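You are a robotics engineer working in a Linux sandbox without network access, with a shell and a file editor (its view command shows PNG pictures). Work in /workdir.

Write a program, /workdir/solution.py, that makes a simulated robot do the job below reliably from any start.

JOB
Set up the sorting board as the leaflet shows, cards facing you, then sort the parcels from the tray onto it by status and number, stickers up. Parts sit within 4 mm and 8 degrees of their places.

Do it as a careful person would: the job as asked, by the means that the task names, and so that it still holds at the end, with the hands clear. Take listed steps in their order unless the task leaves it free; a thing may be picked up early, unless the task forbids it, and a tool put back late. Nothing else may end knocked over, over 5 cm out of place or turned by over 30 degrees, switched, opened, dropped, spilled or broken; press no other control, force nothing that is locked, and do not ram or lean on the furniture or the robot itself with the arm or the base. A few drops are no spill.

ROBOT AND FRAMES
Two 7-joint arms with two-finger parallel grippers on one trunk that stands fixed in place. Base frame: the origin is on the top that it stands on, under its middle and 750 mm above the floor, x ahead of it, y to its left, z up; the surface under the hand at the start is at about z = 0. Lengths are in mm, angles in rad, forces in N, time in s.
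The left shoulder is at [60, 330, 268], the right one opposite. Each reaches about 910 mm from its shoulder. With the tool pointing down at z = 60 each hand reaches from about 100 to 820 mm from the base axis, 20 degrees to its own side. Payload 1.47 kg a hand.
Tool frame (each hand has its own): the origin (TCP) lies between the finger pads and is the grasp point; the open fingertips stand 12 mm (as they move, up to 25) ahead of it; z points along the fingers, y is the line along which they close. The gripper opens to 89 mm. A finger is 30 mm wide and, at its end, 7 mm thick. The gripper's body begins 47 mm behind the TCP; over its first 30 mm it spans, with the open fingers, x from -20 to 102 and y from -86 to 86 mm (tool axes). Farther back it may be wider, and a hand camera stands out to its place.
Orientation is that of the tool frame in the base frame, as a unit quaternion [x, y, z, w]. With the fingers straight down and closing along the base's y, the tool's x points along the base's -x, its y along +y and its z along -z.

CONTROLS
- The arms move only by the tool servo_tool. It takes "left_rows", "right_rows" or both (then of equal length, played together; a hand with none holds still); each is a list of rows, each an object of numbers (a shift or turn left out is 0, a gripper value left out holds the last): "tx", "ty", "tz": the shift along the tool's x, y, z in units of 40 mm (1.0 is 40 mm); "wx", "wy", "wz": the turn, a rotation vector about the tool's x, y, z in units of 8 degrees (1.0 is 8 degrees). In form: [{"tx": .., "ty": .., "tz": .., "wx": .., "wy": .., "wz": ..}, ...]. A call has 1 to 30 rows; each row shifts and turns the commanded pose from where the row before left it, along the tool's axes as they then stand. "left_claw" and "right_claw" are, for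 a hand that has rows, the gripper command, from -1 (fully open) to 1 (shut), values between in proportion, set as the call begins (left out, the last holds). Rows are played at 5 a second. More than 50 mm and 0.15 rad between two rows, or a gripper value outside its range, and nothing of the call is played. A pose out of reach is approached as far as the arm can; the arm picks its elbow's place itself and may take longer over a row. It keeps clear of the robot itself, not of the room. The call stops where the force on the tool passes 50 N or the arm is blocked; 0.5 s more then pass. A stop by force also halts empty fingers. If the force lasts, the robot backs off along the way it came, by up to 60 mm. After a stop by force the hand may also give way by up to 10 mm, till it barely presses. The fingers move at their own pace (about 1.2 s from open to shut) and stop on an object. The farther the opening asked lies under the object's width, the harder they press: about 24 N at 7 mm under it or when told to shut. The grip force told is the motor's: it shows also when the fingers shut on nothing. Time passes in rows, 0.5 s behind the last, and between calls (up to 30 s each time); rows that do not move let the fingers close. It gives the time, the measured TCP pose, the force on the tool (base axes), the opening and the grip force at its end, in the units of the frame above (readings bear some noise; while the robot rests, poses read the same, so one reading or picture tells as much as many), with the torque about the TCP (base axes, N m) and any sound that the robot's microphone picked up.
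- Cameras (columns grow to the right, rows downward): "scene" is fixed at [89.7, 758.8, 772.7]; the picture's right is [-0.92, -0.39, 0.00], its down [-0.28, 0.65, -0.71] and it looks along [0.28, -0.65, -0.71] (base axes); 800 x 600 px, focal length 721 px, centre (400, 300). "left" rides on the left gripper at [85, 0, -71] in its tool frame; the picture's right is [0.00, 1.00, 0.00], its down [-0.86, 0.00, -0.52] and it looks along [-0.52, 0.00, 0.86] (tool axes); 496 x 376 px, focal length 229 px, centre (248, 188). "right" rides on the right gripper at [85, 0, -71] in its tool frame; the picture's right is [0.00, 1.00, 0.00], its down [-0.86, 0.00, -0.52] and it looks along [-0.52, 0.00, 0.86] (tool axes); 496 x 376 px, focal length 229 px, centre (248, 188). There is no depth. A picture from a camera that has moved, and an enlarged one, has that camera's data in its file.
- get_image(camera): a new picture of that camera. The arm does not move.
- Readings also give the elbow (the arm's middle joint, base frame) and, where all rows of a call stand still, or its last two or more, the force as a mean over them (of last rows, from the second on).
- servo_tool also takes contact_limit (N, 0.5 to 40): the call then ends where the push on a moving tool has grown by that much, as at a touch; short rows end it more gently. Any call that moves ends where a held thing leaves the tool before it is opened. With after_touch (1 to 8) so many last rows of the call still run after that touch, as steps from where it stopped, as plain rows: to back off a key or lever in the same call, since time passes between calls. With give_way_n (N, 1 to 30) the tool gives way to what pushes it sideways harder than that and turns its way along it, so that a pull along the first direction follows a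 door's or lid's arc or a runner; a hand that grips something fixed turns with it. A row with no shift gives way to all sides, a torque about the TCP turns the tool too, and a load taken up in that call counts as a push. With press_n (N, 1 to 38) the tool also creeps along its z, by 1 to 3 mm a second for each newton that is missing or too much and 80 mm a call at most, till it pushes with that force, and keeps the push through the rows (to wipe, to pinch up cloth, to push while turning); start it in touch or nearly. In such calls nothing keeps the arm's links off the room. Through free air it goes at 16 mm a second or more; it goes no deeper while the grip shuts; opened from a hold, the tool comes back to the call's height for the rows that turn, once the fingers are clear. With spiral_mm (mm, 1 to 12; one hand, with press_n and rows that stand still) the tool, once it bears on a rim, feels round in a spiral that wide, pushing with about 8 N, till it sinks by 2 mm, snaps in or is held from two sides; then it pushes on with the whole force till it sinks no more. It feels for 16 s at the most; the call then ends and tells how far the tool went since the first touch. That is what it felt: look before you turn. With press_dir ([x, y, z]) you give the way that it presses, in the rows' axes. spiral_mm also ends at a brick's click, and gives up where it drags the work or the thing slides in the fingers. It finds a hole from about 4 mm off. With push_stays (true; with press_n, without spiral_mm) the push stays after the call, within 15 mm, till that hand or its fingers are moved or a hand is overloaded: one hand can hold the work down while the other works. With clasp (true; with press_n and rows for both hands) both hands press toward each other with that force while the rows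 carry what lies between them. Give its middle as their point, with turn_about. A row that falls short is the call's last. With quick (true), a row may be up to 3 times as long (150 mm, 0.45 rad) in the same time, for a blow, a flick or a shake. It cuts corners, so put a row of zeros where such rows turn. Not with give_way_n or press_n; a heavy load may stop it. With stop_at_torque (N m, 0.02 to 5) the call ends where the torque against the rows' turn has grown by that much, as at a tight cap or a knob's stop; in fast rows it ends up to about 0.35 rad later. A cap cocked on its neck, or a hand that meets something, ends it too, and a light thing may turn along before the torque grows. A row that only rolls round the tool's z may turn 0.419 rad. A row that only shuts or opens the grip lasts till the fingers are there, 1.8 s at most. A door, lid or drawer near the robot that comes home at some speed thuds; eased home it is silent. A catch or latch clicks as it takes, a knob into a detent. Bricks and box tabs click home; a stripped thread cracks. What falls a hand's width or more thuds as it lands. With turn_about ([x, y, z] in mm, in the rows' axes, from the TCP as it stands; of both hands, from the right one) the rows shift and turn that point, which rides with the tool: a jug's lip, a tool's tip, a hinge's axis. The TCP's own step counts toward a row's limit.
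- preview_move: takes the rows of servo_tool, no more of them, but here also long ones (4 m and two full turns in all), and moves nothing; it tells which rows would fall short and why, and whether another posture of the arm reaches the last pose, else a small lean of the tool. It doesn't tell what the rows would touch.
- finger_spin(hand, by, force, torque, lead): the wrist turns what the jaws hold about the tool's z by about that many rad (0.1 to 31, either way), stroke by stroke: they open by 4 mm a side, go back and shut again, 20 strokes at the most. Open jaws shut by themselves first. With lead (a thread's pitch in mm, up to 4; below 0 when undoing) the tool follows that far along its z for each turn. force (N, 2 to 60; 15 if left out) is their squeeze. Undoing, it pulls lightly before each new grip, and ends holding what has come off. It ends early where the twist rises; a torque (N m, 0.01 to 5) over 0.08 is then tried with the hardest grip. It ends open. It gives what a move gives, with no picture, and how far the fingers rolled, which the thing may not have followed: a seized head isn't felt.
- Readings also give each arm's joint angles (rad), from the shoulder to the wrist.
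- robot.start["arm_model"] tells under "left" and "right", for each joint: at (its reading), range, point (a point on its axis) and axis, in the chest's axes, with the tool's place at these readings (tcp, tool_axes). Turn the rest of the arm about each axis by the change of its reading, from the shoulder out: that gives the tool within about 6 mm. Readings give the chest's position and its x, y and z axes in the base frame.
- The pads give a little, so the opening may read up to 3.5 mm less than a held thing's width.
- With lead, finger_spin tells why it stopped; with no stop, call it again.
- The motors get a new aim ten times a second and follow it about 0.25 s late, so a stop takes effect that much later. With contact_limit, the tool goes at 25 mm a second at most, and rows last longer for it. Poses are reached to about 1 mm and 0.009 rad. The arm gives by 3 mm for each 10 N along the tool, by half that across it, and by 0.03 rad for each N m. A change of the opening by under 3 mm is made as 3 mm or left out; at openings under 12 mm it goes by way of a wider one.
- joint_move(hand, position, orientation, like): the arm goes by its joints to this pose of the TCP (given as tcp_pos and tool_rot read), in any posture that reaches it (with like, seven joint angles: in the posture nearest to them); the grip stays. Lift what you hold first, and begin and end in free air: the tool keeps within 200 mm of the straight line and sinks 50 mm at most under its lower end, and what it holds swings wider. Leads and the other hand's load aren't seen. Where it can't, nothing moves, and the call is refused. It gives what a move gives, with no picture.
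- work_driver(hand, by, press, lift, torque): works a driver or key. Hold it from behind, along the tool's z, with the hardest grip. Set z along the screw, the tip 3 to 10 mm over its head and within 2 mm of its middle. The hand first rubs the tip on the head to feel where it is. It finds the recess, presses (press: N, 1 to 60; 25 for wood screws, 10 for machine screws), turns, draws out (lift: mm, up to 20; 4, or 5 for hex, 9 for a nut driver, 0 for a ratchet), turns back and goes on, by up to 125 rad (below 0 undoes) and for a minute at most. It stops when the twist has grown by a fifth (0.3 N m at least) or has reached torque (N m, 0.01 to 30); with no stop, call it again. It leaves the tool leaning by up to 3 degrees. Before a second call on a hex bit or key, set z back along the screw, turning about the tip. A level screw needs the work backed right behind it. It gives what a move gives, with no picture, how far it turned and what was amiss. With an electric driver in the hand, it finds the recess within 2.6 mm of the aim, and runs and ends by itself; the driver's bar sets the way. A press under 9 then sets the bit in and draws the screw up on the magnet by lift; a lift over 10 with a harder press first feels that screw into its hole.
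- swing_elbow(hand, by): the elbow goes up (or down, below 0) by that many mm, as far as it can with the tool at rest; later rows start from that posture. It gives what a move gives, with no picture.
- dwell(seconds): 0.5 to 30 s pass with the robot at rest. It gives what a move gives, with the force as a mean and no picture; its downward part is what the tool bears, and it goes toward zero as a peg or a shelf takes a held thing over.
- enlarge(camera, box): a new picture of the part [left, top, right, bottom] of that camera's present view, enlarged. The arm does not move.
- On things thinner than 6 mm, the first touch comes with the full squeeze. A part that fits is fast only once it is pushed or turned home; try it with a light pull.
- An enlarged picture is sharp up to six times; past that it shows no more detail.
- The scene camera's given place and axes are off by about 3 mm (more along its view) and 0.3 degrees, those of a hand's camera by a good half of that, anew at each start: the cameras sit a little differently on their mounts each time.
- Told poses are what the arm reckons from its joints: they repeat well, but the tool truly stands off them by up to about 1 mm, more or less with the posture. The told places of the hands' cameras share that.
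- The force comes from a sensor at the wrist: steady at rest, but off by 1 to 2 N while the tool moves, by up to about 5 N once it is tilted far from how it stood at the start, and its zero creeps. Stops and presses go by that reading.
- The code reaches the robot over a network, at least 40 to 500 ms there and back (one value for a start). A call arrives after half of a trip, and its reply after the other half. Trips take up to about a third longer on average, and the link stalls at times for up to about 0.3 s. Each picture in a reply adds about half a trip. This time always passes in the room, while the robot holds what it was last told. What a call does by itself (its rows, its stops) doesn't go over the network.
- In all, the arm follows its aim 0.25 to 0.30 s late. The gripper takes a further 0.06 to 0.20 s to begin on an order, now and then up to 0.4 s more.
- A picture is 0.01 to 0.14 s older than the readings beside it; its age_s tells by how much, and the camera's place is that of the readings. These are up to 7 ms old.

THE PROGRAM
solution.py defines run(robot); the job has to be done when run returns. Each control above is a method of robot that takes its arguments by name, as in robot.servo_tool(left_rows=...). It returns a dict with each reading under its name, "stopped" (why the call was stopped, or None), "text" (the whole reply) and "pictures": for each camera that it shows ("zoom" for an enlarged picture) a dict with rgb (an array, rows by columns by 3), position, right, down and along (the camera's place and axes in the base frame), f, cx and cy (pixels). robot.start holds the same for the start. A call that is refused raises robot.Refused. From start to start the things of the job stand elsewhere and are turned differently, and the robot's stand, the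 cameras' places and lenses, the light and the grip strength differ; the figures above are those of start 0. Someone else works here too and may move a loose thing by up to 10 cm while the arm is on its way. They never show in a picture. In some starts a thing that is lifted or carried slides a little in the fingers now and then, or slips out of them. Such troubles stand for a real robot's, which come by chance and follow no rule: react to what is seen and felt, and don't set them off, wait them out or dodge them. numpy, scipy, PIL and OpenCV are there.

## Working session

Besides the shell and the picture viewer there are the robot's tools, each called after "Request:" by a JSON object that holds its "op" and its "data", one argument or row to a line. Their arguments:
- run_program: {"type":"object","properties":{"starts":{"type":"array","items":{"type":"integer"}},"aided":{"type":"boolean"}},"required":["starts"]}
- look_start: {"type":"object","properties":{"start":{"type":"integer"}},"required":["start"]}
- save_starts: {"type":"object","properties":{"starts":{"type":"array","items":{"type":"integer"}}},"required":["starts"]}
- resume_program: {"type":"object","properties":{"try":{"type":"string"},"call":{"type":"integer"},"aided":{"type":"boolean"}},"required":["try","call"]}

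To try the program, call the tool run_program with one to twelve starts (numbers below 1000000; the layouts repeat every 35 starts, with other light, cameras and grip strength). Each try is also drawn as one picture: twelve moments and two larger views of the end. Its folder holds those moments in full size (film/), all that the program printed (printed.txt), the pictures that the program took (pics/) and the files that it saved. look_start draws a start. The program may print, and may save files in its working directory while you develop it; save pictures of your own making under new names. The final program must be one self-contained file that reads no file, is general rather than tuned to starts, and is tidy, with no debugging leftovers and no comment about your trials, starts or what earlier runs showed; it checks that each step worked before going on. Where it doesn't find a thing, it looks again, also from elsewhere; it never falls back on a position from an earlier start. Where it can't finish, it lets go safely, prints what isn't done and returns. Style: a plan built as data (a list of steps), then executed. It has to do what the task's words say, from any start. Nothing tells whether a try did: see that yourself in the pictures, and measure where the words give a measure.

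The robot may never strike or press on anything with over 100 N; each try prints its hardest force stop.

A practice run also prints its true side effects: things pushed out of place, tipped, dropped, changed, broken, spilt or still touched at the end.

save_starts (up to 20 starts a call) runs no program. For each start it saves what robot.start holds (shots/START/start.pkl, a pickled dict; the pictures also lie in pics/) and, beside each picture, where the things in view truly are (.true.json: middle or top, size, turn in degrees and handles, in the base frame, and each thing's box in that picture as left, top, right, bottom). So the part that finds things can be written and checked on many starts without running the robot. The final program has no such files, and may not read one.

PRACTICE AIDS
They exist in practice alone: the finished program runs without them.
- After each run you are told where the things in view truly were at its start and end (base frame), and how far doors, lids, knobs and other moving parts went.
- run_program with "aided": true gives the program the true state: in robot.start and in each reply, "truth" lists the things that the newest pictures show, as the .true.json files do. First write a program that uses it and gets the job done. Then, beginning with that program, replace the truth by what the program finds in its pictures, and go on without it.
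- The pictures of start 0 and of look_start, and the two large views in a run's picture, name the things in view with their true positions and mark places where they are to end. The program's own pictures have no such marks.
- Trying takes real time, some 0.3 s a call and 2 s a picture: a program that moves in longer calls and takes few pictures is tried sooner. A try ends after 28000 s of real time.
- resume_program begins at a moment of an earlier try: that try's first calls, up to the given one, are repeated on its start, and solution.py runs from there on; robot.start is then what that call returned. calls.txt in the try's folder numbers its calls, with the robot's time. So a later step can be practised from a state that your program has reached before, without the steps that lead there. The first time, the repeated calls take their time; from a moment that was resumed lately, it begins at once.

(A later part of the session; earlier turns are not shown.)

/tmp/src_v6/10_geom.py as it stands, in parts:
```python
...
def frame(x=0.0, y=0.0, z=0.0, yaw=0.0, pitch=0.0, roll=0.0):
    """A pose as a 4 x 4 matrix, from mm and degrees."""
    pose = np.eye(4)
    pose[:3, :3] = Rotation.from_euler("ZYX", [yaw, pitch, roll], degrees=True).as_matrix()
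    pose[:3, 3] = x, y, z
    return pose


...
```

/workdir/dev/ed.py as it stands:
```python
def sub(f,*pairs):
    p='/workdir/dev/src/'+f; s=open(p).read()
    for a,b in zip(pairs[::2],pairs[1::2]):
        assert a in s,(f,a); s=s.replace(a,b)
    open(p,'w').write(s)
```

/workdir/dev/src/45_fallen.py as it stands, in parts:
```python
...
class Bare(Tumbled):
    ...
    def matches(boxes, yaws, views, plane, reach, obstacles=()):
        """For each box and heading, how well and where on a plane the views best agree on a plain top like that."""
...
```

```bash
cd /workdir; cat dev/src/45_fallen.py dev/src/50_arm.py
```

```text
class Fallen(Part):
    """A plate that lies on its side, which is then its top. Crosswise, its x runs along the plate's height.

    It is held edge to edge, and so only gently, or it would buckle.
    """
    visible_depth, release = 0.0, 10.0
    symmetries, leans = (0, 180), (0,)
    approach, pace, leeway = 55.0, 2.5, 5.5
    finger_room, drag_force, overshoot = 3.0, 28.0, 12.0

    def __init__(self, plate, crosswise=False):
        self.plate, self.changes_hands, self.name = plate, not crosswise, f"fallen {plate.name}"
        self.length, self.width = (plate.height, plate.length) if crosswise else (plate.length, plate.height)
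        self.height, self.offset = plate.width, 0 if crosswise else min(self.length / 2 - 16, 53)
        self.opening, self.shut = self.width + 9, self.width - 3
        self.held_widths = (self.width - 5, self.width + 3)

    def grip(self, pose, lean):
        return frame(self.offset, 0, tip_length(self.opening) - self.height - 2)

    def holds(self, pose, obstacles):
        """The ways to take it, each as a part with its pose and with how awkward it is."""
        for part, at, awkward in ((self, pose, 0), (Fallen(self.plate, crosswise=True), pose @ frame(yaw=90), 10)):
            if part.opening <= FULL_OPENING:
                yield part, at, awkward + 30 * (abs(at[2, 1]) > 0.45 or tilt_of(at) > 35)

    def face_level(self, rgb):
        return tint(rgb, self.plate.colour)

    def level_at(self, view, pose):
        """What the side at this pose stands out by: the face's colour, a card's white back, or None."""
        rgb = Chart(view, pose, 0.45 * self.length, 0.45 * self.width, 2.0).rgb
        if (np.percentile(purity(rgb, self.plate.colour), (35, 90)) > (0.15, 0.45)).all():
            return self.face_level
        grey = np.median(np.ptp(rgb, axis=2) / (rgb.max(2) + 1)) < 0.13
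        bright = np.percentile(whiteness(rgb), 35) > 0.55 * np.percentile(whiteness(view.rgb), 99)
        return whiteness if grey and bright and isinstance(self.plate, Card) else None

    def spot(self, view):
        chart = Chart(view, frame(*view.origin[:2], 25), 380, 260, 1.0)
        white = cv2.morphologyEx(whiteness(chart.rgb), cv2.MORPH_OPEN, np.ones((7, 7)))
        lengths, widths = np.outer((self.length, self.width), (0.6, 1.2))
        return [pose for level in (self.face_level(chart.rgb), white)
                for pose in chart.rectangles(level, lengths, widths, 0.8) if self.level_at(view, pose)]

    def fit_side(self, view, guesses, reaches, slack=FREELY, of_each_edge=0.25):
        """The pose at which its outline shows, if enough of that does."""
        level = self.level_at(view, guesses[0])
        if level is None:
            return None
        outline = Lines.rectangle(self.length - 1, self.width - 0.5, 4 + self.length / 50, 5)
        pose, sightings = best_fit(view, guesses, [Marks(outline, falling(level, 0.2), 4)], reaches, slack)
        shares = support(sightings) / outline.per_side()
        whole = shares.min() >= of_each_edge and shares.mean() > 0.65 and self.level_at(view, pose)
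        return pose if whole and -3 < pose[2, 3] < 75 and tilt_of(pose) < 65 else None

    def recognise(self, view, pose):
        """A slight roll hardly shows from above, so it counts as level where that fits."""
        turns, tilts = [pose, pose @ frame(yaw=90)], ((0, 0), (-35, 0), (35, 0), (0, -35), (0, 35))
        level = self.fit_side(view, turns, (12, 4, 1.5), (*FREELY[:5], 0), of_each_edge=0.75)
        if level is not None:
            return level
        return self.fit_side(view, [turn @ frame(0, 0, 0, 0, *tilt) for turn in turns for tilt in tilts], (12, 4, 1.5))

    def pinpoint(self, view, pose):
        return self.fit_side(view, [pose], (6, 1.5), of_each_edge=0)

    def in_hand(self, view, hand, held):
        return frame(held[0, 3], 0, held[2, 3], yaw=180 * (held[1, 1] < 0))


class Tumbled(Part):
    """A parcel that lies aslant, on its side or on its end.

    Its frame is that of a box round it, in which the parcel is turned as given.
    """
    symmetries, headings, leans = (0, 180), (0,), (0,)
    held_widths, release, finger_room, least_room = (27.0, 82.0), 12.0, 8.0, 1.0
    lean_to_take, lean_to_set_down = 18.0, 47.0

    def __init__(self, parcel, turned=frame(), size=None):
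        self.parcel, self.name = parcel, f"tumbled {parcel.name}"
        self.size = np.array(size or (parcel.length, parcel.width, parcel.height))
        self.length, self.width, self.height = np.abs(turned[:3, :3]) @ self.size
        self.inside = frame(*-turned[:3, 3] - (0, 0, self.height / 2)) @ turned @ frame(z=parcel.height / 2)
        self.tilt = np.degrees(np.arctan2(turned[0, 2], turned[2, 2]))
        self.lean = np.clip(self.tilt - self.lean_to_set_down, 0, self.lean_to_take)
        self.visible_depth, self.opening = self.height, min(self.width + 12, FULL_OPENING)

    @property
    def at_rest(self):
        """It is set down so nearly upright that it settles that way."""
        turn = frame(pitch=-min(self.tilt, self.lean + self.lean_to_set_down))
        axes = (turn @ self.inside)[:3, :3]
        length, _, height = np.abs(axes) @ self.size
        return frame(min(45 - length / 2, 14 * axes[0, 2]), 0, height / 2) @ turn @ frame(z=self.height / 2)

    def grip(self, pose, lean):
        to_surface = 0.5 / (np.abs(self.inside[2, :3]) / self.size).max()
        return frame(z=to_surface - self.height / 2 - 10, pitch=self.lean)

    def holds(self, pose, obstacles):
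        """The ways to take it, by its ends or by its sides, with the box's x toward where the sticker faces."""
        for across in pose[:3, :2].T:
            x, y, z = across * np.copysign(1, np.cross(pose[:3, 2], across)[2])
            slope = np.degrees(np.arcsin(z))
            box = frame(yaw=np.degrees(np.arctan2(-x, y)), roll=np.clip(slope, -15, 15))
            part = Tumbled(self.parcel, inverse(box) @ pose)
            yield part, pose @ inverse(part.inside), (slope / 8) ** 2

    def stickers(self, view):
        """For each patch of the parcel's colour, the poses that a sticker would have to have to look like it."""
        for corners in view.patches(tint(view.rgb, self.parcel.colour)):
            yield [pose for pose in view.poses_of(corners, STICKER) if -40 < pose[2, 3] < 150 and tilt_of(pose) < 75]

    def spot(self, view):
        return [frame(*poses[0][:3, 3]) for poses in self.stickers(view) if poses]

    def recognise(self, view, pose):
        """Of the poses at which the sticker reads right, takes the one that its panel fits best."""
        parcel, fits = self.parcel, []
        for guess in chain(*self.stickers(view)):
            if parcel.reads_right(view, guess):
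                sticker, (sighting,) = fit(view, guess, [parcel.panel], (3, 1.5, 1.0), FREELY)
                if (sighting.lines.per_side() >= 0.5 * parcel.panel.lines.per_side()).all():
                    fits.append((np.exp(-(sighting.misses(sticker) / 0.2) ** 2).sum(), sticker))
        return max(fits, key=lambda fitted: fitted[0])[1] @ inverse(parcel.sticker) if fits else None

    def pinpoint(self, view, pose):
        """Where something hides the sticker from here, the fingers have to feel their way."""
        sticker = self.parcel.fit_sticker(view, [pose @ self.inside], (5, 5, 5, 2, 0.3, 0.3))
        return pose if sticker is None else sticker @ inverse(self.inside @ self.parcel.sticker)

    def in_hand(self, view, hand, held):
        return held


class Bare(Tumbled):
    """A tumbled parcel that is known only by the plain side that is up, as these views show it."""

    def __init__(self, parcel, box, views):
        super().__init__(parcel, frame(pitch=90), box[::-1])
        self.views = views

    def stencils(self, yaw):
        """Weights, on a chart of 2 mm pitch, for the four edges of its top at this heading and for its inside."""
        x, y, _ = np.moveaxis(apply(frame(yaw=-yaw), grid(range(-50, 51, 2), range(-50, 51, 2))), -1, 0)
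        beyond = np.array([x, -x, y, -y]) - np.repeat((self.length, self.width), 2)[:, None, None] / 2 + 1
        rims = np.exp(-(beyond / 1.5) ** 2) * (beyond == beyond.max(0))
        return [stencil / stencil.sum() for stencil in (*rims, beyond.max(0) < -4)]

    @staticmethod
    def matches(boxes, yaws, views, plane, reach, obstacles=()):
        """For each box and heading, how well and where on a plane the views best agree on a plain top like that."""
        charts = [Chart(view, plane, reach + 50, reach + 50, 2.0) for view in views]
        count = np.maximum(sum(chart.seen for chart in charts), len(views) / 2)
        edges = (sum(chart.edges() for chart in charts) / count).astype(np.float32)
        cardboard = (sum(is_cardboard(chart.rgb) for chart in charts) / count).astype(np.float32)
        below = apply(plane, grid(range(-reach, reach + 1, 2), range(-reach, reach + 1, 2), -22))
        free = np.all([thing.distances(at, below) > 0 for thing, at in obstacles], axis=0)
        for box, yaw in product(boxes, yaws):
            *rims, inside = box.stencils(yaw)
            outlined = cv2.filter2D(edges, -1, np.mean(rims, axis=0) - inside / 2)
            scores = (outlined * cv2.filter2D(cardboard, -1, inside) ** 3)[25:-25, 25:-25] * free
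            row, column = np.unravel_index(scores.argmax(), scores.shape)
            sides = [(rim * edges[row:row + 51, column:column + 51]).sum() + 1e-3 for rim in rims]
            score = scores[row, column] * np.sqrt(min(sides) / np.mean(sides))
            yield score, box, charts[0].pose_at(row + 25, column + 25, yaw)

    @classmethod
    def search(cls, parcel, views, spot, obstacles):
        """The parcel in this guise and its pose, if the views show it near the spot."""
        length, width, height = parcel.length, parcel.width, parcel.height
        boxes = [cls(parcel, box, views)
                 for box in ((length, height, width), (length, width, height), (width, height, length))]
        sweep = (cls.matches(boxes, range(0, 180, 6), views, frame(*spot, z), 140, obstacles) for z in range(33, 106, 3))
        score, box, pose = max(chain(*sweep), key=lambda match: match[0])
        return (box, pose) if score > 0.4 else None

    def plainness(self, pose, obstacles):
        """How much of the side toward +x is plain cardboard, as far as the views show it."""
        points = apply(pose, list(product([self.length / 2], np.linspace(-0.35, 0.35, 9) * self.width,
                                          np.linspace(-0.65, -0.2, 6) * self.height)))
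        samples = [0.75] * 15
        for view in self.views:
            sight = (view.origin - pose[:3, 3]) / np.linalg.norm(view.origin - pose[:3, 3])
            rays = points[:, None] + np.arange(3, 70, 3)[:, None] * sight
            clear = np.all([thing.distances(at, rays).min(1) > 2 for thing, at in obstacles], axis=0)
            colours = view.sample(points)
            if sight @ pose[:3, 0] > 0.3:
                samples += list(is_cardboard(colours[clear & np.isfinite(colours[:, 0])]))
        return np.mean(samples)

    def holds(self, pose, obstacles):
        """The ways to take it so as to turn one of its sides up, best the one that is least plain."""
        crosswise = Bare(self.parcel, (self.width, self.length, self.height), self.views)
        ways = [(part, pose @ frame(yaw=yaw)) for part, yaw in zip((self, crosswise) * 2, range(0, 360, 90))]
        doubts = [50 * part.plainness(at, obstacles) + abs(part.length - self.parcel.height) for part, at in ways]
        return [(*way, min(doubt - min(doubts), 24)) for way, doubt in zip(ways, doubts)]

    def pinpoint(self, view, pose):
        score, _, pose = max(self.matches([self], range(-9, 10, 3), [view], pose, 10), key=lambda match: match[0])
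        return pose if score > 0.1 else None


class Slab(Part):
    """The body of the board or one of its rails, as something that may be in the way."""

    def __init__(self, near, far, top):
        self.length, self.width, self.place = far - near, 2 * BOARD_HALF[1], frame((near + far) / 2, 0, top)


SLABS = Slab(-160, 160, MAT_Z), Slab(-160, -140, RAIL_Z), Slab(115, 160, RAIL_Z)


# ---------------------------------------------------------------- the arms

# A hand's pose is kept upright: z out of the back of the hand, x toward its camera.
FLIP = frame(roll=180)
CAMERA_IN_HAND = np.array([85.0, 0.0, 71.0])
FULL_OPENING = 89.0
HAND_LENGTH, WRIST_OFFSET = 247.0, 76.0
SWING_Z = 220.0
SHOULDER_BULGE, SHOULDER_CLEARANCE = np.array([20.0, -15.0]), 137.0


def tip_length(opening):
    """How far the fingertips stand ahead of the TCP; they swing on links of 52 mm."""
    return np.sqrt(52 ** 2 - (opening / 2 - 10) ** 2) - 27


def hand_points(opening):
    """Points in the fingertips, in the links above them, and on the underside of the gripper's body."""
    def pair(thickness, z):
        return grid(range(-16, 17, 4), np.outer((-1, 1), opening / 2 + np.arange(0, thickness + 1, 4)).ravel(), z)

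    groups = pair(8, 8 - tip_length(opening)), pair(20, 20), grid(range(-20, 103, 4), (-86, 0, 86), 47)
    return np.concatenate([group.reshape(-1, 3) for group in groups])


def eye(x, y, z, pitch):
    """The pose of a hand whose camera is at this point."""
    return frame(x, y, z, pitch=pitch) @ frame(*-CAMERA_IN_HAND)


class Arm:
    def __init__(self, robot, side):
        self.robot, self.side, self.state = robot, side, robot.start
        self.sign = 1 if side == "left" else -1
        self.shoulder = np.add(robot.start["chest position"], robot.start["arm_model"][side]["point"][0])
        view = View.of(robot.start["pictures"][side])
        self.camera = replace(view, pose=inverse(self.pose) @ view.pose)
        self.mount, self.balance = np.eye(4), np.ones(3)

    def reading(self, name):
        return self.state[f"{self.side}_{name}"]

    @property
    def pose(self):
        tool = frame(*self.reading("tcp_pos"))
        tool[:3, :3] = Rotation.from_quat(self.reading("tool_rot")).as_matrix()
        return tool @ FLIP

    def look(self):
        return View.of(self.robot.get_image(camera=self.side)["pictures"][self.side], self.mount, self.balance)

    def zoom(self, box):
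        reply = self.robot.enlarge(camera=self.side, box=list(map(int, box)))
        return View.of(reply["pictures"]["zoom"], self.mount, self.balance)

    def look_at(self, points):
        """The closest view that holds these points, as far as the camera sees them."""
        whole = np.array(self.camera.rgb.shape[1::-1])
        camera = replace(self.camera, pose=self.pose @ self.camera.pose @ self.mount)
        pixels = np.clip(camera.project(points), 0, whole)
        size = np.round(whole * max(1 / 6, *np.ptp(pixels, axis=0) / whole))
        corner = np.clip(np.round((pixels.min(0) + pixels.max(0) - size) / 2), 0, whole - size)
        return self.zoom([*corner, *(corner + size)])

    def panorama(self):
        """The strip between the open fingers, twice enlarged."""
        height, width = self.camera.rgb.shape[:2]
        upper, lower = (self.zoom([width / 4, top, 3 * width / 4, top + height / 2]) for top in (0, height / 2))
        return replace(upper, rgb=np.vstack([upper.rgb, lower.rgb]))

    def bearing(self, pose):
        x, y, _ = apply(pose, (0, 0, HAND_LENGTH)) - self.shoulder
        return np.degrees(np.arctan2(y, x))

    def twist(self, pose):
        return wrap(yaw_of(pose) - self.bearing(pose))

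    def crowding(self, pose):
        """By how many mm the gripper at this pose comes too close to the other arm's shoulder."""
        other = (self.shoulder[:2] * (1, self.sign) + SHOULDER_BULGE) * (1, -self.sign)
        return SHOULDER_CLEARANCE - np.linalg.norm(apply(pose, (20, 0, 80))[:2] - other)

    def strain(self, pose):
        """By about how many mm a pose lies outside the arm's comfortable range."""
        x, y, z = apply(inverse(pose), self.shoulder)
        stretch = np.hypot(np.hypot(x, y) - WRIST_OFFSET, z - HAND_LENGTH)
        cramp = max(140 - stretch, 160 - np.hypot(x, y), self.crowding(pose))
        return max(0, stretch - 600, cramp, 2 * (abs(self.twist(pose)) - 150))

    def path(self, goals, step):
        """Poses along straight lines through the goals; the hand turns the way that its wrist allows."""
        poses, start = [], self.pose
        wrist = self.sign * np.degrees(self.reading("joint angles")[6])
        twist = wrist + wrap(self.twist(start) - wrist)
        for goal in goals:
            turn = self.twist(goal) - twist + self.bearing(goal) - self.bearing(start)
            if gap(start, goal)[1] < 30 and abs(twist + wrap(self.twist(goal) - twist)) < 190:
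                turn = wrap(turn)
            lean = Rotation.from_matrix((inverse(frame(yaw=turn) @ start) @ goal)[:3, :3]).as_rotvec()
            shift = goal[:3, 3] - start[:3, 3]
            count = int(max(np.linalg.norm(shift) / step, (abs(turn) + np.degrees(np.linalg.norm(lean))) / 8.4)) + 1
            for share in np.arange(1, count + 1) / count:
                pose = frame(yaw=turn * share) @ start
                pose[:3, :3] = pose[:3, :3] @ Rotation.from_rotvec(lean * share).as_matrix()
                pose[:3, 3] = start[:3, 3] + shift * share
                poses.append(pose)
            start, twist = goal, twist + turn - self.bearing(goal) + self.bearing(start)
        return poses

    def move(self, *goals, step=45.0, settle=1, touch=None, **options):
        """Goes through the goals. With `touch` (N) it ends at such a push, and tells whether it did."""
        poses = [self.pose] + self.path(goals, step) + [goals[-1]] * settle
        rows = []
        for before, after in zip(poses, poses[1:]):
            change = inverse(before @ FLIP) @ after @ FLIP
            values = [*change[:3, 3] / 40, *Rotation.from_matrix(change[:3, :3]).as_rotvec(degrees=True) / 8]
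            rows.append(dict(zip(("tx", "ty", "tz", "wx", "wy", "wz"), map(float, values))))
        for first in range(0, len(rows), 30):
            limit = {} if touch is None else {"contact_limit": touch}
            self.state = self.robot.servo_tool(**{f"{self.side}_rows": rows[first:first + 30]}, **limit, **options)
            stopped = self.state["stopped"]
            if stopped and touch is not None and "as much as was asked" in stopped:
                return True
            if stopped:
                raise Trouble(stopped)
        return False

    def move_exactly(self, goal, within=0.8):
        """Goes to the goal, and makes up for what the arm falls short."""
        for _ in range(3):
            distance, angle = gap(self.pose, goal)
            if distance < within and angle < 0.7 * within:
                return
            self.move(goal)
        if gap(self.pose, goal)[0] > within + 3:
            raise Trouble(f"the {self.side} arm doesn't reach")

    def set_fingers(self, opening):
        claw = 1 - 2 * min(opening, FULL_OPENING) / FULL_OPENING
        self.state = self.robot.servo_tool(**{f"{self.side}_rows": [{"tx": 0.0}], f"{self.side}_claw": claw})

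    def back_off(self, release, distance):
        """Opens the fingers by so much and draws them back along their length."""
        self.set_fingers(self.reading("gripper_width") + release)
        self.move(self.pose @ frame(z=distance), step=20)
        self.set_fingers(FULL_OPENING)

    def rise(self, z, step=45.0):
        if self.pose[2, 3] < z - 3:
            self.move(at_height(self.pose, z), step=step, settle=0)

    def cross(self, goal, step):
        """Goes to the goal, by a bend forward if the straight way leads close by the other shoulder."""
        closest = max(self.path([goal], 20), key=self.crowding)
        bends = self.crowding(closest) > -10 and gap(self.pose, goal)[0] > 20
        self.move(*[frame(50) @ closest] * int(bends), goal, step=step, settle=2)

    def travel(self, goal, clear_z, step=45.0):
        """Goes to the goal, crossing the table no lower than `clear_z`."""
        self.rise(clear_z)
        self.cross(at_height(goal, max(goal[2, 3], clear_z)), step)
        if goal[2, 3] < clear_z:
            self.move(goal, step=step)

    def swing_to(self, goal, shoulder_in=0.0):
        """Takes the empty hand to a pose high up, by the joints so that the elbow ends above the arm."""
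        self.rise(SWING_Z)
        first, last = self.sign * np.radians([-self.bearing(goal), self.twist(goal)])
        posture = [first + shoulder_in, -0.2, -shoulder_in, 2.1, 0.0, 1.2, last]
        try:
            self.state = self.robot.joint_move(
                hand=self.side, position=goal[:3, 3].tolist(), like=posture,
                orientation=Rotation.from_matrix((goal @ FLIP)[:3, :3]).as_quat().tolist())
        except self.robot.Refused:
            self.travel(goal, goal[2, 3])
        if self.state["stopped"]:
            raise Trouble(self.state["stopped"])
```

```bash
cd /workdir; cat dev/src/60_job.py
```

```text
# ---------------------------------------------------------------- the plan

@dataclass(eq=False)
class Step:
    """Put this part at this place, which is the middle of its underside in the board's frame."""
    label: str
    part: Part
    place: np.ndarray
    can_wait: bool = False


def make_plan():
    """The leaflet's steps in its order: dividers, cards, then the parcels lane by lane."""
    lanes = list(zip(STATUSES, (3, 3, 3, 2), LANE_Y))
    plan = [Step(f"divider {index + 1}", Divider(), frame(DIVIDER_X, y, MAT_Z)) for index, y in enumerate(DIVIDER_Y)]
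    plan += [Step(f"{colour} card", Card(colour), frame(CARD_X, y, MAT_Z, yaw=90)) for colour, _, y in lanes]
    plan += [Step(f"{colour} parcel {row + 1}", Parcel(colour, row + 1), frame(ROW_X[row], y, MAT_Z), can_wait=True)
             for colour, count, y in lanes for row in range(count)]
    return plan


# ---------------------------------------------------------------- carrying it out

SURVEY_Z, REST_Z = 480.0, 360.0
CLEAR_Z = 105.0
FINGER_REACH = 30.0
MEETING = frame(350, 0, 220)
UNSEATED = 8.0
AIMED_FOR, ALLOWED = 2.8, 3.6
ATTEMPTS, ROUNDS = 8, 3
STATIONS = np.array(list(product((410, 560), range(-480, 481, 160))))


class Job:
    def __init__(self, robot, plan):
        self.robot, self.plan = robot, plan
        self.left, self.right = self.arms = Arm(robot, "left"), Arm(robot, "right")
        self.arm = self.left
        self.board = frame(400, np.clip((self.left.pose[1, 3] + self.right.pose[1, 3]) / 2, -190, 0))
        self.placed = {}
        self.grips_tried = Counter()
        self.first_seen = {}
        self.last_seen = {}
        self.step = None
        self.held = None

    def use(self, arm):
        """Makes this the working arm; the other one gets out of its way."""
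        if arm is not self.arm:
            self.park(self.arm)
            self.arm = arm

    def park(self, arm):
        """Takes an arm to its own side, but not beyond the tray or the rack, with its shoulder out of the way."""
        y = np.clip(arm.sign * 450, self.board[1, 3] - 560, self.board[1, 3] + 560)
        arm.swing_to(frame(350, y, REST_Z), shoulder_in=1.0)

    def look_down_on(self, x, y, z=SURVEY_Z, pitch=-16):
        views = [eye(x, y, z, pitch + change) for change in (0, -8, 8, -15, 15)]
        self.arm.swing_to(min(views, key=self.arm.strain))
        return self.arm.panorama()

    def surveys(self, hint):
        """Views of the table from above, from the likeliest place outward."""
        stations = STATIONS + (0, self.board[1, 3])
        first = np.clip(hint, stations.min(0), stations.max(0))
        for x, y in [first] + sorted(stations, key=lambda station: np.linalg.norm(station - first)):
            if self.arm.sign * y < -150:
                self.use(self.left if y > 0 else self.right)
            yield self.look_down_on(x, y)

    def side_views(self, spot):
        """Slanting views of the surroundings of a spot, from all round as far as there is room."""
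        for yaw in (140, 90, 30, -30, -90, -140):
            x, y, _ = apply(frame(*spot, yaw=yaw), (230, 0, 0))
            x, y = np.clip(x, 290, 620), np.clip(y, self.board[1, 3] - 620, self.board[1, 3] + 620)
            hand = eye(x, y, 400, (x - spot[0]) / 16 - 22)
            self.use(min(self.arms, key=lambda arm: arm.strain(hand) + 5 * (arm is not self.arm)))
            self.arm.swing_to(hand)
            yield self.arm.look_at(apply(frame(*spot, 40), list(product((-130, 130), (-150, 150), [0]))))

    def board_guesses(self, view):
        """Where the board may be, judging by its print or by a parcel that is on it."""
        yield search_board(view)
        for step, pose in self.placed.items():
            if isinstance(step.part, Parcel):
                yield from (upright(seen @ inverse(pose)) for seen in self.sightings(step.part, view, view.origin))

    def find_board(self):
        for view in self.surveys(self.board[:2, 3]):
            for guess in self.board_guesses(view):
                if guess is not None and (self.track_board(view, guess, in_each_part=12) or self.track_board(
                        self.look_down_on(max(guess[0, 3], 370), guess[1, 3]), guess, in_each_part=12)):
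                    return
        raise Trouble("the board isn't to be seen")

    def track_board(self, view, guess, least=18, in_each_part=0):
        """Brings the board's pose up to date, if a view shows enough lines near a guess, also by lane and by row."""
        parts = [step.part.marks.moved(pose, every=2 if isinstance(step.part, Divider) else 4)
                 for step, pose in self.placed.items() if not isinstance(step.part, Card)]
        guesses = [at_height(guess, 0) @ frame(x) for x in (0, -5, 5)]
        board, sightings = best_fit(view, guesses, [PRINT] + parts, (3.0, 1.0), FLAT_ON_TABLE)
        ahead, behind, left, right = support(sightings)
        xs, ys, _ = Lines.join([sighting.lines for sighting in sightings]).points.T
        counts = [(np.abs(xs - x) < 42).sum() for x in ROW_X] + [(np.abs(ys - y) < 42).sum() for y in LANE_Y]
        if min(ahead + behind, left + right) < least or min(counts) < in_each_part:
            return False
        self.board = upright(at_height(board, 0))
        return True

    def calibrate(self, arm):
        self.use(arm)
        self.find_board()
        views = []
        for z, turn in ((210, 0), (210, 70), (125, 70), (125, 0), (125, -70), (210, -70)):
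            spot = frame(*self.board[:2, 3], z)
            self.use(arm)
            arm.travel(spot @ frame(yaw=arm.bearing(spot) + turn), CLEAR_Z + FINGER_REACH)
            views.append(arm.look())
        mount, self.board = camera_mount(views, self.board)
        arm.mount, arm.balance = arm.mount @ mount, arm.balance * white_balance(views[0], self.board)

    def clear_arms(self):
        for arm in 2 * sorted(self.arms, key=lambda arm: -arm.sign * arm.pose[1, 3]):
            self.park(arm)

    def sightings(self, part, view, near):
        """The poses at which a view shows the part, nearest first."""
        taken = [self.board @ pose for step, pose in self.placed.items() if step.part is not part]
        for rough in sorted(part.spot(view), key=lambda pose: np.linalg.norm(pose[:2, 3] - near[:2])):
            if all(gap(rough, pose)[0] > 15 for pose in taken):
                pose = part.recognise(self.arm.look_at(part.corners(rough, 20)), rough)
                if pose is not None:
                    yield pose

    def find(self, part):
        """The part in the guise in which it is seen, upright or not, and its pose."""
        lost, is_parcel = self.step in self.last_seen, isinstance(part, Parcel)
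        near = self.last_seen.get(self.step, self.board[:2, 3])
        views = self.surveys(near if lost else (400, near[1] + (400 if is_parcel else -340)))
        guises = [part, Tumbled(part) if is_parcel else Fallen(part)]
        if lost and not is_parcel:
            guises.reverse()

        def search(views):
            for view, guise in ((view, guise) for view in views for guise in guises):
                doubtful = isinstance(guise, (Card, Tumbled)) or lost and is_parcel
                for pose in self.sightings(guise, view, near):
                    if not doubtful or self.is_solid(guise, pose):
                        return guise, pose
            return None

        found = None
        if lost and is_parcel:
            close_by, kept = tee(chain(islice(views, 1), self.side_views(near)))
            found = search(close_by) or Bare.search(part, list(kept), near, self.obstacles())
        found = found or search(views)
        if found is None:
            raise Trouble(f"no {part.name} is to be seen")
        self.first_seen.setdefault(part, found[1])
        self.last_seen[self.step] = found[1][:2, 3]
        return found

    def is_solid(self, part, pose):
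        """Whether a step to the side leaves the part at its pose; a drawing in the leaflet or a misread tilt moves."""
        arm, before = self.arm, self.arm.pose
        asides = [frame(*by * upright(pose)[:3, 0]) @ before for by in (-90, 90)]
        arm.move(min(asides, key=lambda aside: arm.strain(aside) + 0.01 * abs(aside[1, 3] - pose[1, 3])), settle=2)
        again = part.recognise(arm.look_at(part.corners(pose, 20)), pose)
        if again is not None and np.less(gap(again, pose), (7, 9)).all():
            return True
        arm.move(before, settle=2)
        return False

    def obstacles(self):
        """The board and what is on it, each with its pose."""
        things = [(slab, slab.place) for slab in SLABS] + [(step.part, pose) for step, pose in self.placed.items()]
        return [(thing, self.board @ pose) for thing, pose in things]

    def obstacles_around(self, part, pose):
        """The same, and the loose parts that are to be seen beside this one."""
        view, column = self.look_down_on(*pose[:2, 3]), at_height(upright(pose), CLEAR_Z)
        return self.obstacles() + [(step.part, seen) for step in self.plan if step not in self.placed
                                   for seen in step.part.spot(view) if part.distances(column, seen[:3, 3]) > 8]

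    def choose_grip(self, step, pose, obstacles):
        """The least effort, and the arm, the hand's pose on the part and the part's way round that it takes.

        A grip that has failed again and again counts as more effort, so that another gets its turn.
        """
        part, options = step.part, []
        for arm, yaw, lean, turn in product(self.arms, part.headings, part.leans, part.symmetries):
            grip = frame(yaw=yaw) @ part.grip(pose, lean)
            hands = [pose @ grip, self.board @ step.place @ frame(yaw=turn) @ part.at_rest @ grip]
            strain = max(arm.strain(frame(z=z) @ hand) for hand in hands for z in (0, 90))
            twist = max(abs(arm.twist(hand)) for hand in hands)
            effort = strain + 0.3 * abs(lean) + 0.02 * twist + 2 * (arm is not self.arm)
            points = apply(hands[0], hand_points(part.opening))
            effort += sum((thing.distances(at, points) < 2).sum() for thing, at in obstacles)
            way = step, arm, yaw, lean
            options.append((way, (effort + 5 * (self.grips_tried[way] // 2), arm, grip, turn)))
        way, choice = min(options, key=lambda option: option[1][0])
        self.grips_tried[way] += 1
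        return choice

    def holds(self, part):
        least, most = part.held_widths
        return least < self.arm.reading("gripper_width") < most and self.arm.reading("finger_force") > 1.5

    def pick(self, part, pose, grip):
        """Takes hold of the part, and tells where it then is."""
        arm = self.arm
        arm.travel(pose @ frame(z=60) @ grip, CLEAR_Z + FINGER_REACH)
        pose = part.pinpoint(arm.look_at(part.corners(pose, 20)), pose)
        if pose is None:
            raise Trouble(f"the {part.name} isn't where it was")
        if isinstance(part, Parcel):
            on_board = (np.abs(inverse(self.board) @ pose)[:2, 3] < BOARD_HALF).all()
            part.height = min(part.height, pose[2, 3] - (MAT_Z if on_board else TRAY_Z))
        if part.is_hemmed_in(pose @ grip, self.obstacles()):
            self.make_room(part, pose, grip)
            raise Trouble(f"the {part.name} lay where it couldn't be gripped")
        arm.set_fingers(part.opening)
        arm.move_exactly(pose @ frame(z=part.approach) @ grip, within=1.8)
        if arm.move(pose @ grip, step=part.pace, touch=6):
            if gap(arm.pose, pose @ grip)[0] > part.leeway:
                if not isinstance(part, Plate):
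                    self.make_room(part, pose, grip)
                raise Trouble("the fingers met something")
            arm.move(arm.pose @ frame(z=tip_length(part.width) - tip_length(part.opening)))
        arm.set_fingers(part.shut)
        if not self.holds(part):
            raise Trouble(f"the fingers missed the {part.name}")
        self.held = inverse(arm.pose) @ pose
        if isinstance(part, Parcel):
            part.width = min(part.width, arm.reading("gripper_width"))
            part.opening = part.width + part.release
        return pose

    def make_room(self, part, pose, grip):
        """Slides a part, with the fingertips on its top, to where it lies flat and the fingers have room."""
        arm, shift = self.arm, part.way_out(pose, grip, self.obstacles_around(part, pose))
        shares = 0, 0, 0, 0, 1 + part.overshoot / np.linalg.norm(shift), 1
        pressing = frame(*pose[:3, 3], yaw=yaw_of(pose @ grip)) @ frame(z=tip_length(0))
        arm.set_fingers(22)
        arm.travel(pressing @ frame(z=50), CLEAR_Z + FINGER_REACH)
        if abs(self.lower(pressing, 8)) < 6 + tilt_of(pose) / 2:
            arm.move(*[frame(*share * shift) @ arm.pose for share in shares], step=2.5, press_n=part.drag_force)

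    def measure_held(self, part):
        arm = self.arm
        self.last_seen[self.step] = (arm.pose @ self.held)[:2, 3]
        held = part.in_hand(arm.look_at(part.corners(arm.pose @ self.held, 12)), arm.pose, self.held)
        if not self.holds(part):
            raise Trouble(f"the {part.name} has left the fingers")
        if held is not None:
            self.held = held

    def lower(self, seat, start):
        """Feels its way down to the hand pose `seat`, from this far above, and tells how far short it stops."""
        arm = self.arm
        if not arm.move(frame(z=start) @ seat, step=5, touch=6):
            arm.move(frame(z=-7) @ seat, step=1.5, touch=4)
        return arm.pose[2, 3] - seat[2, 3]

    def hover(self, part, pose):
        """Carries the held part to above this pose, clear of all that is on the board."""
        self.arm.rise((at_height(self.arm.pose @ self.held, CLEAR_Z + part.height) @ inverse(self.held))[2, 3], step=20)
        self.arm.cross(at_height(pose, CLEAR_Z + part.height) @ inverse(self.held), step=20)

    def set_down(self, step, turn):
        """Brings the held part home to its place, as the height at which it stops confirms."""
        arm, part = self.arm, step.part

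        def seat(x=0.0, y=0.0, z=0.0):
            return self.board @ step.place @ frame(x, y, z + part.height, turn) @ inverse(self.held)

        for x, y in part.nudges:
            for lookout in (seat(*part.lookout), self.board @ frame(60, yaw=yaw_of(inverse(self.board) @ seat()))):
                self.hover(part, upright(lookout @ self.held))
                if self.track_board(arm.look(), self.board, least=12):
                    break
            else:
                raise Trouble("the board isn't where it was")
            self.hover(part, seat() @ self.held)
            self.measure_held(part)
            arm.move_exactly(seat(x, y, 62), within=1.8)
            if self.lower(seat(x, y), 9 if isinstance(part, Parcel) else 23) < UNSEATED:
                return
            if isinstance(part, Divider):
                self.gauge(seat(0, 9, RAIL_Z - MAT_Z))
        raise Trouble(f"the {part.name} doesn't go down into its place")

    def gauge(self, on_rails):
        """Levels a divider on top of the rails, which also shows how far it has slid down in the fingers."""
        arm = self.arm
        arm.travel(frame(z=50) @ on_rails, on_rails[2, 3] + 50, step=20)
        if arm.move(frame(z=-7) @ on_rails, step=2, touch=11):
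            self.held = frame(z=on_rails[2, 3] - arm.pose[2, 3]) @ self.held

    def put_back(self, part, pose):
        self.hover(part, pose)
        self.measure_held(part)
        self.lower(pose @ inverse(self.held), 23)

    def let_go(self, part):
        arm = self.arm
        if arm.reading("gripper_width") < part.held_widths[1]:
            arm.set_fingers(arm.reading("gripper_width") + part.release)
        if self.held is not None:
            self.last_seen[self.step], self.held = (arm.pose @ self.held)[:2, 3], None
        arm.rise(CLEAR_Z + FINGER_REACH, step=20)
        arm.set_fingers(FULL_OPENING)

    def hand_over(self, fallen):
        """Has the other hand take a fallen plate by its top edge, whichever that is; tells whether it did."""
        giver, plate = self.arm, fallen.plate
        taker = self.left if giver is self.right else self.right
        giver.rise(MEETING[2, 3], step=20)
        for turn in (0, 180):
            offered = MEETING @ frame(roll=-45 * giver.sign) @ frame(z=fallen.height / 2, yaw=turn)
            giver.move(offered @ inverse(self.held), step=20)
            self.measure_held(fallen)
            top = MEETING @ frame(roll=-45 * taker.sign) @ frame(z=plate.height / 2, yaw=turn + 180 - yaw_of(self.held))
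            self.arm = taker
            try:
                self.pick(plate, top, frame(fallen.offset, 0, -8))
            except Trouble:
                taker.back_off(plate.release, 80)
                self.use(giver)
            else:
                giver.back_off(fallen.release, 120)
                self.park(giver)
                return True
        return False

    def waiting_place(self, part):
        """Where a part can be stood, or a fallen plate laid, for a moment: in the board's frame, like a place."""
        if isinstance(part, Tumbled):
            return frame((ROW_X[1] + ROW_X[2]) / 2, LANE_Y[-1], MAT_Z, yaw=90)
        plate = part.plate if isinstance(part, Fallen) else part
        lane = min(LANE_Y, key=lambda y: abs(apply(self.board, (0, y, 0))[1]) + 0.1 * abs(y))
        if isinstance(plate, Divider):
            return frame(DIVIDER_X, lane, RAIL_Z)
        if part is plate:
            return frame(ROW_X[1], lane, MAT_Z, yaw=90)
        rack = np.median([pose for seen, pose in self.first_seen.items() if isinstance(seen, Divider)], axis=0)
        return inverse(self.board) @ frame(*rack[:2, 3], RACK_Z)

    def stand_up(self, lying, pose):
        """Sets a part upright on the board; a card that can be had only by its ends is laid in the open first."""
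        options, obstacles = [], self.obstacles_around(lying, pose)
        for part, at, awkward in lying.holds(pose, obstacles):
            effort, arm, grip, _ = self.choose_grip(Step(part.name, part, self.waiting_place(part)), at, obstacles)
            options.append((effort + awkward, arm, grip, part, at))
        effort, arm, grip, part, pose = min(options, key=lambda option: option[0])
        self.use(arm)
        try:
            if effort > 30:
                self.make_room(part, pose, grip)
                raise Trouble(f"the {part.name} lay where it couldn't be gripped")
            self.pick(part, pose, grip)
            if part.changes_hands and self.hand_over(part):
                part = part.plate
            tops = [self.board @ self.waiting_place(part) @ frame(yaw=yaw) @ part.at_rest for yaw in (0, 180)]
            self.put_back(part, min(tops, key=lambda top: abs(self.arm.twist(top @ inverse(self.held)))))
        finally:
            self.let_go(part)

    def inspect(self, step, tolerance):
        """Looks whether the step's part sits in its place, to within so many mm."""
        part, goal = step.part, step.place @ frame(z=step.part.height)
        self.placed.pop(step, None)
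        viewpoint = goal @ frame(*part.viewpoint)
        while not self.track_board(self.look_down_on(*(self.board @ viewpoint)[:2, 3], 400, -24), self.board):
            before = self.board
            self.find_board()
            if gap(before, self.board)[0] < 3:
                raise Trouble("the board can't be made out")
        pose = part.recognise(self.arm.look_at(part.corners(self.board @ goal, 20)), self.board @ goal)
        if pose is None or not part.sits(inverse(self.board @ goal) @ pose, tolerance):
            return False
        self.placed[step] = inverse(self.board) @ pose
        return True

    def put(self, step):
        self.step, part = step, step.part
        if step in self.last_seen and self.inspect(step, AIMED_FOR):
            return
        guise, pose = self.find(part)
        if guise is not part:
            self.stand_up(guise, pose)
            raise Trouble("it had fallen over")
        _, arm, grip, turn = self.choose_grip(step, pose, self.obstacles())
        self.use(arm)
        try:
            pose = self.pick(part, pose, grip)
            self.set_down(step, turn)
        except Trouble:
            if self.held is not None and self.holds(part):
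                self.put_back(part, pose)
            raise
        finally:
            self.let_go(part)
        if not self.inspect(step, AIMED_FOR):
            raise Trouble("it doesn't sit in its place")

    def persist(self, label, action, *arguments):
        """Tries an action till it goes through, and tells whether it did."""
        for _ in range(ATTEMPTS):
            try:
                action(*arguments)
                return True
            except (Trouble, self.robot.Refused) as trouble:
                print(f"{label}: {trouble}")
        return False

    @property
    def undone(self):
        return [step for step in self.plan if step not in self.placed]

    def work_through(self):
        """Takes the open steps in order, then checks all that is on the board; tells whether it got that far."""
        if not all(self.persist(step.label, self.put, step) or step.can_wait for step in self.undone):
            return False
        return all(self.persist(step.label, self.inspect, step, ALLOWED) for step in list(self.placed))

    def execute(self):
        preparations = [("making room", self.clear_arms)]
        preparations += [(f"{arm.side} camera", self.calibrate, arm) for arm in self.arms]
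        going = all(self.persist(*item) for item in preparations)
        for _ in range(ROUNDS):
            going = going and self.undone and self.work_through()
        self.persist("clearing the hands", self.clear_arms)
        print("Not done: " + ", ".join(step.label for step in self.undone) if self.undone else "Done.")


def run(robot):
    Job(robot, make_plan()).execute()
```

```bash
cd /workdir; cat dev/mk.sh; echo ----; cat dev/drop.py; echo ----; cat dev/k.py; echo ----; cat dev/trace.py; echo ----; cat dev/t5.py; echo ----; cat dev/t6.py; echo; echo ----; cat dev/dr.py; nproc
```

```text
#!/bin/bash
cd /workdir; cat dev/src/*.py "$@" > solution.py; python3 -m py_compile solution.py && wc -l solution.py
----

# ======== drop harness
_sd=Job.set_down; _dropped=set(); _rng=[None]; _kind=[None]
def _set_down(self,step,turn):
    part,arm=step.part,self.arm
    if step in _dropped or not isinstance(part,_kind[0]): return _sd(self,step,turn)
    _dropped.add(step)
    goal=at_height(upright(self.board@step.place@frame(*part.lookout,part.height,turn)),CLEAR_Z+part.height)@inverse(self.held)
    arm.rise(goal[2,3],step=20)
    path=arm.path([goal],20); k=int(_rng[0].integers(1,len(path)))
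    arm.move(path[k-1],step=20,settle=0)
    arm.move(path[min(k+2,len(path)-1)],step=20,**{arm.side+'_claw':max(-1,1-2*(arm.reading('gripper_width')+10)/89)})
    L('DROP',step)
    raise Trouble('dropped on purpose')
Job.set_down=_set_down
def _exec(self):
    _rng[0]=np.random.default_rng(int(self.left.camera.rgb.sum())+SEED); _kind[0]=KINDS[_rng[0].integers(len(KINDS))]
    print('MODE',_kind[0].__name__)
    self.clear_arms()
    for arm in self.arms: self.persist('cal',self.calibrate,arm)
    for step in {Divider:self.plan[:5],Card:self.plan[:9],Parcel:self.plan[:5]+self.plan[9:]}[_kind[0]]:
        if not self.persist(step.label,self.put,step):
            print('FAILED',step.label)
            if not step.can_wait: return
    print('Done')
Job.execute=_exec

_fi=Job.find; _misses=Counter()
def _find(self,part):
    if _misses[part]>=1 and isinstance(part,Parcel): raise Trouble('skip')
    try: return _fi(self,part)
    except Trouble as t:
        _misses[part]+='to be seen' in str(t); raise
Job.find=_find
_pu=Job.put
def _put(self,step):
    if _misses[step.part]>=1 and step.can_wait: raise Trouble('skip')
    _pu(self,step)
Job.put=_put
----
SEED=1; KINDS=(Parcel,)
----

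# ======== dev harness
import time as _time, traceback as _tb, builtins as _bi
np.set_printoptions(suppress=True,precision=2,linewidth=200)
_log=None; _T=[0,0,0]; _truth={}; _R={}
def L(*a):
    _log.write(f'[{_T[0]:.0f}s c{_T[1]} p{_T[2]}] '+' '.join(S(x) for x in a)+'\n'); _log.flush()
def S(x):
    if isinstance(x,np.ndarray) and x.shape==(4,4):
        return '<'+' '.join(f'{v:.1f}' for v in [*x[:3,3],*Rotation.from_matrix(x[:3,:3]).as_euler('ZYX',degrees=True)])+'>'
    if isinstance(x,Arm): return x.side
    if isinstance(x,Step): return x.label
    if isinstance(x,Part): return x.name
    if isinstance(x,(View,Job)): return ''
    if isinstance(x,Sighting): return str(x.lines.per_side())
    if isinstance(x,(list,tuple)): return '('+', '.join(S(v) for v in x)+')'
    if isinstance(x,float): return f'{x:.2f}'
    return str(x)
def print(*a): L('PRINT',*a)
class _Robot:
    def __init__(s,r): s.r=r; s.start=r.start; s.Refused=r.Refused; s.note(r.start)
    def note(s,rep):
        if 'truth' in rep:
            new={(t['name'],*t['centre'],t.get('yaw'),t.get('tilt'),*t['size']) for t in rep['truth']}
            for n in sorted(new,key=str):
                if n not in _truth: _truth[n]=1; L('   TRUTH',*[str(v) for v in n])
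    def __getattr__(s,n):
        def f(**k):
            t0=_time.time(); s0=_T[0]
            try: rep=getattr(s.r,n)(**k)
            except s.r.Refused as e: L('REFUSED',n,e); raise
            _T[1]+=1; _T[0]=rep.get('t',_T[0]); _T[2]+=bool(rep.get('pictures'))
            a=_R.setdefault(n,[0,0,0]); a[0]+=1; a[1]+=round(_time.time()-t0,2); a[2]+=_T[0]-s0
            if n in('servo_tool','joint_move'):
                h=k.get('hand') or ('left' if 'left_rows' in k else 'right')
                p=frame(*rep[h+'_tcp_pos']); p[:3,:3]=Rotation.from_quat(rep[h+'_tool_rot']).as_matrix()
                L('      .',n[0],h[0],len(k.get(h+'_rows',[])),{a:round(b,2) for a,b in k.items() if isinstance(b,(int,float))} or '',p@FLIP,'F',np.array(rep[h+'_force']),'w',rep[h+'_gripper_width'],round(rep[h+'_finger_force']),'q',np.round([*rep[h+'_joint angles'],*np.round(rep[h+'_elbow'])],1),*[l for l in rep['text'].replace('the force on the tool changed by as much as was asked','TOUCH').split('\n') if not l.startswith(('left_','right_','t:','chest')) and 'joints allow' not in l])
            s.note(rep); rep.pop('truth',None); return rep
        return f
def _trace(o,n,pre=False):
    f=o[n] if isinstance(o,dict) else getattr(o,n,None)
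    if f is None: return
    def g(*a,**k):
        if pre: L('>>',n,*a)
        r=f(*a,**k)
        if not pre: L('  ',n,*(a[:3] if n=='choose_grip' else a),'->',r)
        return r
    if isinstance(o,dict): o[n]=g
    else: setattr(o,n,g)
for _n in ('search_board','camera_mount'): _trace(globals(),_n)
_fit=fit; _bf=best_fit; _depth=[0]
def fit(*a):
    r=_fit(*a)
    if not _depth[0]: L('   fit',a[1],'->',r)
    return r
def best_fit(*a):
    _depth[0]=1; r=_bf(*a); _depth[0]=0; L('   bfit',a[1][0],'->',r[0],r[1][0],support(r[1])); return r
_mh=Job.measure_held
def _measure_held(self,part):
    b=self.held; _mh(self,part); L('   in_hand',part,b,'->',self.held if self.held is not b else 'NONE')
Job.measure_held=_measure_held
for _n in ('find','choose_grip','pick','lower'): _trace(Job,_n)
for _n in ('put','put_back','check','stand_up','hand_over','make_room'): _trace(Job,_n,True)
_insp=Job.inspect
def _inspect(self,step,*a,**k):
    r=_insp(self,step,*a,**k); L('   inspect',step,r,inverse(step.place@frame(z=step.part.height))@self.placed[step] if step in self.placed else '','board',self.board,'sticker',getattr(step.part,'sticker','')); return r
Job.inspect=_inspect
_run=run
def run(robot):
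    global _log
    _log=open('log.txt','w'); t=_time.time(); c=_time.process_time()
    try: _run(_Robot(robot))
    except Exception: L('CRASH',_tb.format_exc()); _bi.print(_tb.format_exc()[-600:])
    L('END real',_time.time()-t,'cpu',_time.process_time()-c,_time.strftime('%H:%M:%S',_time.gmtime(t)),{k:np.round(v) for k,v in _R.items()})
----
from t3 import *
D=pickle.load(open('/tmp/dims.pkl','rb'))
out=[]
for c in cases('042'):
    R=c['R']; vs=[pano(R,c['p']+4)]
    for p in range(c['p']+6,c['end']+1):
        v=R.view(p)
        if abs(v.origin[2]-400)<5 and abs(np.hypot(*(v.origin-c['at'][:3,3])[:2])-250)<12 and all(np.linalg.norm(v.origin-o.origin)>100 for o in vs): vs.append(v)
    if len(vs)<3: continue
    out.append(dict(tag=f"{c['d'][9:]}:{c['p']} {c['name'][0]}{c['name'][-1]}",name=c['name'],dims=D[c['name']],spot=c['at'][:2,3],unseen=c['unseen'],board=c['board'],views=[((v.rgb*c['bal']).astype(np.float32),v.pose,v.f,v.centre) for v in vs]))
pickle.dump(out,open('/tmp/bare.pkl','wb')); print([(o['tag'],len(o['views'])) for o in out])
# colour stats
for o,(dx,dy) in ((out[0],(22,72)),):
    v=View(*o['views'][0]); print(np.median(Chart(v,frame(o['spot'][0]+dx,o['spot'][1]+dy,54),15,10,1).rgb,(0,1)))
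----
from off import *
def one(o):
    views=[View(*v) for v in o['views']]; P=Parcel(o['name'].split()[0],int(o['name'][-1])); P.length,P.width,P.height=l,w,h=o['dims']; t=time.process_time()
    obs=[(s,o['board']@s.place) for s in SLABS]+[(s.part,o['board']@s.place@s.part.at_rest) for s in make_plan()[:5]]
    boxes=[Bare(P,b,views) for b in ((l,h,w),(l,w,h),(w,h,l))]
    found=sorted(chain(*(Bare.matches(boxes,range(0,180,6),views,frame(*o['spot'],z),140,obs) for z in range(33,106,3))),key=lambda m:-m[0])
    best=[found[0],next(f for f in found if gap(f[2],found[0][2])[0]>45)]
    obs+=[(s.part,seen) for s in make_plan()[9:] for seen in s.part.spot(views[0])]
    H=best[0][1].holds(best[0][2],obs); part,at,_=min(H,key=lambda x:x[2])
    print(o['tag'],len(views),round(time.process_time()-t),*[f'{b[0]:.2f} {b[1].length:.0f}x{b[1].width:.0f} z{b[2][2,3]:.0f} |' for b in best],[round(x[2]) for x in H],flush=True)
    v=views[0]; plane=frame(o['spot'][0],o['spot'][1]+40,50); ch=np.ascontiguousarray(Chart(v,plane,124,124,1.25).rgb[::-1,::-1]*1.3)
    px=lambda q: np.round((124-apply(inverse(plane),v.cast(q,plane))[:,1::-1])/1.25).astype(np.int32)
    b=best[0]; cv2.polylines(ch,[px(apply(b[2],np.array([(-1,-1,0),(-1,1,0),(1,1,0),(1,-1,0)])*(b[1].length,b[1].width,0)/2)),px(apply(at,[(0,0,0),(45,0,0)]))],True,(255,0,255),1)
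    cv2.putText(ch,o['tag'],(2,14),0,.5,(255,255,0),1); return ch
cv2.setNumThreads(1)
mont(pmap(one,pickle.load(open('/tmp/bare.pkl','rb'))),7)

----
import sys,glob,re
SZ={}
for f in sorted(glob.glob(f'/workdir/runs/{sys.argv[1]}_start*/log.txt')):
    L=open(f).read().split('\n'); print('==',f.split('/')[-2],'CRASH'*any('CRASH' in l for l in L))
    cur={}; size={}; out=None
    for i,l in enumerate(L):
        if 'TRUTH small parcel' in l:
            v=l.split('parcel')[1].split(); cur[tuple(v[5:])]=[round(float(x)) for x in v[:5]]
        m=re.search(r' find  (\w+ parcel \d) -> .*<(\S+) (\S+)',l)
        if m and m[1] not in size and cur: size[m[1]]=min(cur,key=lambda k:abs(cur[k][0]-float(m[2]))+abs(cur[k][1]-float(m[3])))
        m=re.search(r'(c\d+ p\d+)\] DROP (.*)',l)
        if m:
            if out: print(*out)
            name=m[2]; out=[m[1],name[0]+name[-1]]; first=True
        if out and first and (' find ' in l or 'to be seen' in l or 'True' in l): out.append(' '.join(map(str,cur.get(size.get(name),'')))+' |'); first=False
        if out:
            for k,s in (('stand_up','S'),('make_room','m'),('put_back','b'),('to be seen','UNSEEN'),('met something','t'),('missed','x'),("isn't where",'w'),("doesn't sit",'n'),('FAILED','FAIL'),('left the tool','slip'),("doesn't reach",'reach'),("doesn't go down",'nodown')):
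                if k in l and ('>>' in l or 'PRINT' in l): out.append(s)
    if out: print(*out)
2
```

```bash
cd /workdir/dev; cat ed.py; python3 - <<'E'
from ed import sub
sub('45_fallen.py','''        sweep = (cls.matches(boxes, range(0, 180, 6), views, frame(*spot, z), 140, obstacles) for z in range(33, 106, 3))
''','''        planes = [frame(*spot, z) for z in range(33, 106, 3)]
        sweep = (cls.matches(boxes, range(0, 180, 6), views, plane, 140, obstacles) for plane in planes)
''','if score > 0.4 else','if score > 0.48 else','samples = [0.75] * 15','samples = [0.6] * 15')
E
python3 - <<'E'
s=open('/workdir/dev/drop.py').read()
s=s.replace("            if not step.can_wait: return\n","            return\n")
open('/workdir/dev/drop.py','w').write(s)
E
echo 'SEED=2; KINDS=(Parcel,)' > k.py; cd ..; dev/mk.sh dev/trace.py dev/drop.py dev/k.py
```

```text
def sub(f,*pairs):
    p='/workdir/dev/src/'+f; s=open(p).read()
    for a,b in zip(pairs[::2],pairs[1::2]):
        assert a in s,(f,a); s=s.replace(a,b)
    open(p,'w').write(s)
1662 solution.py
```

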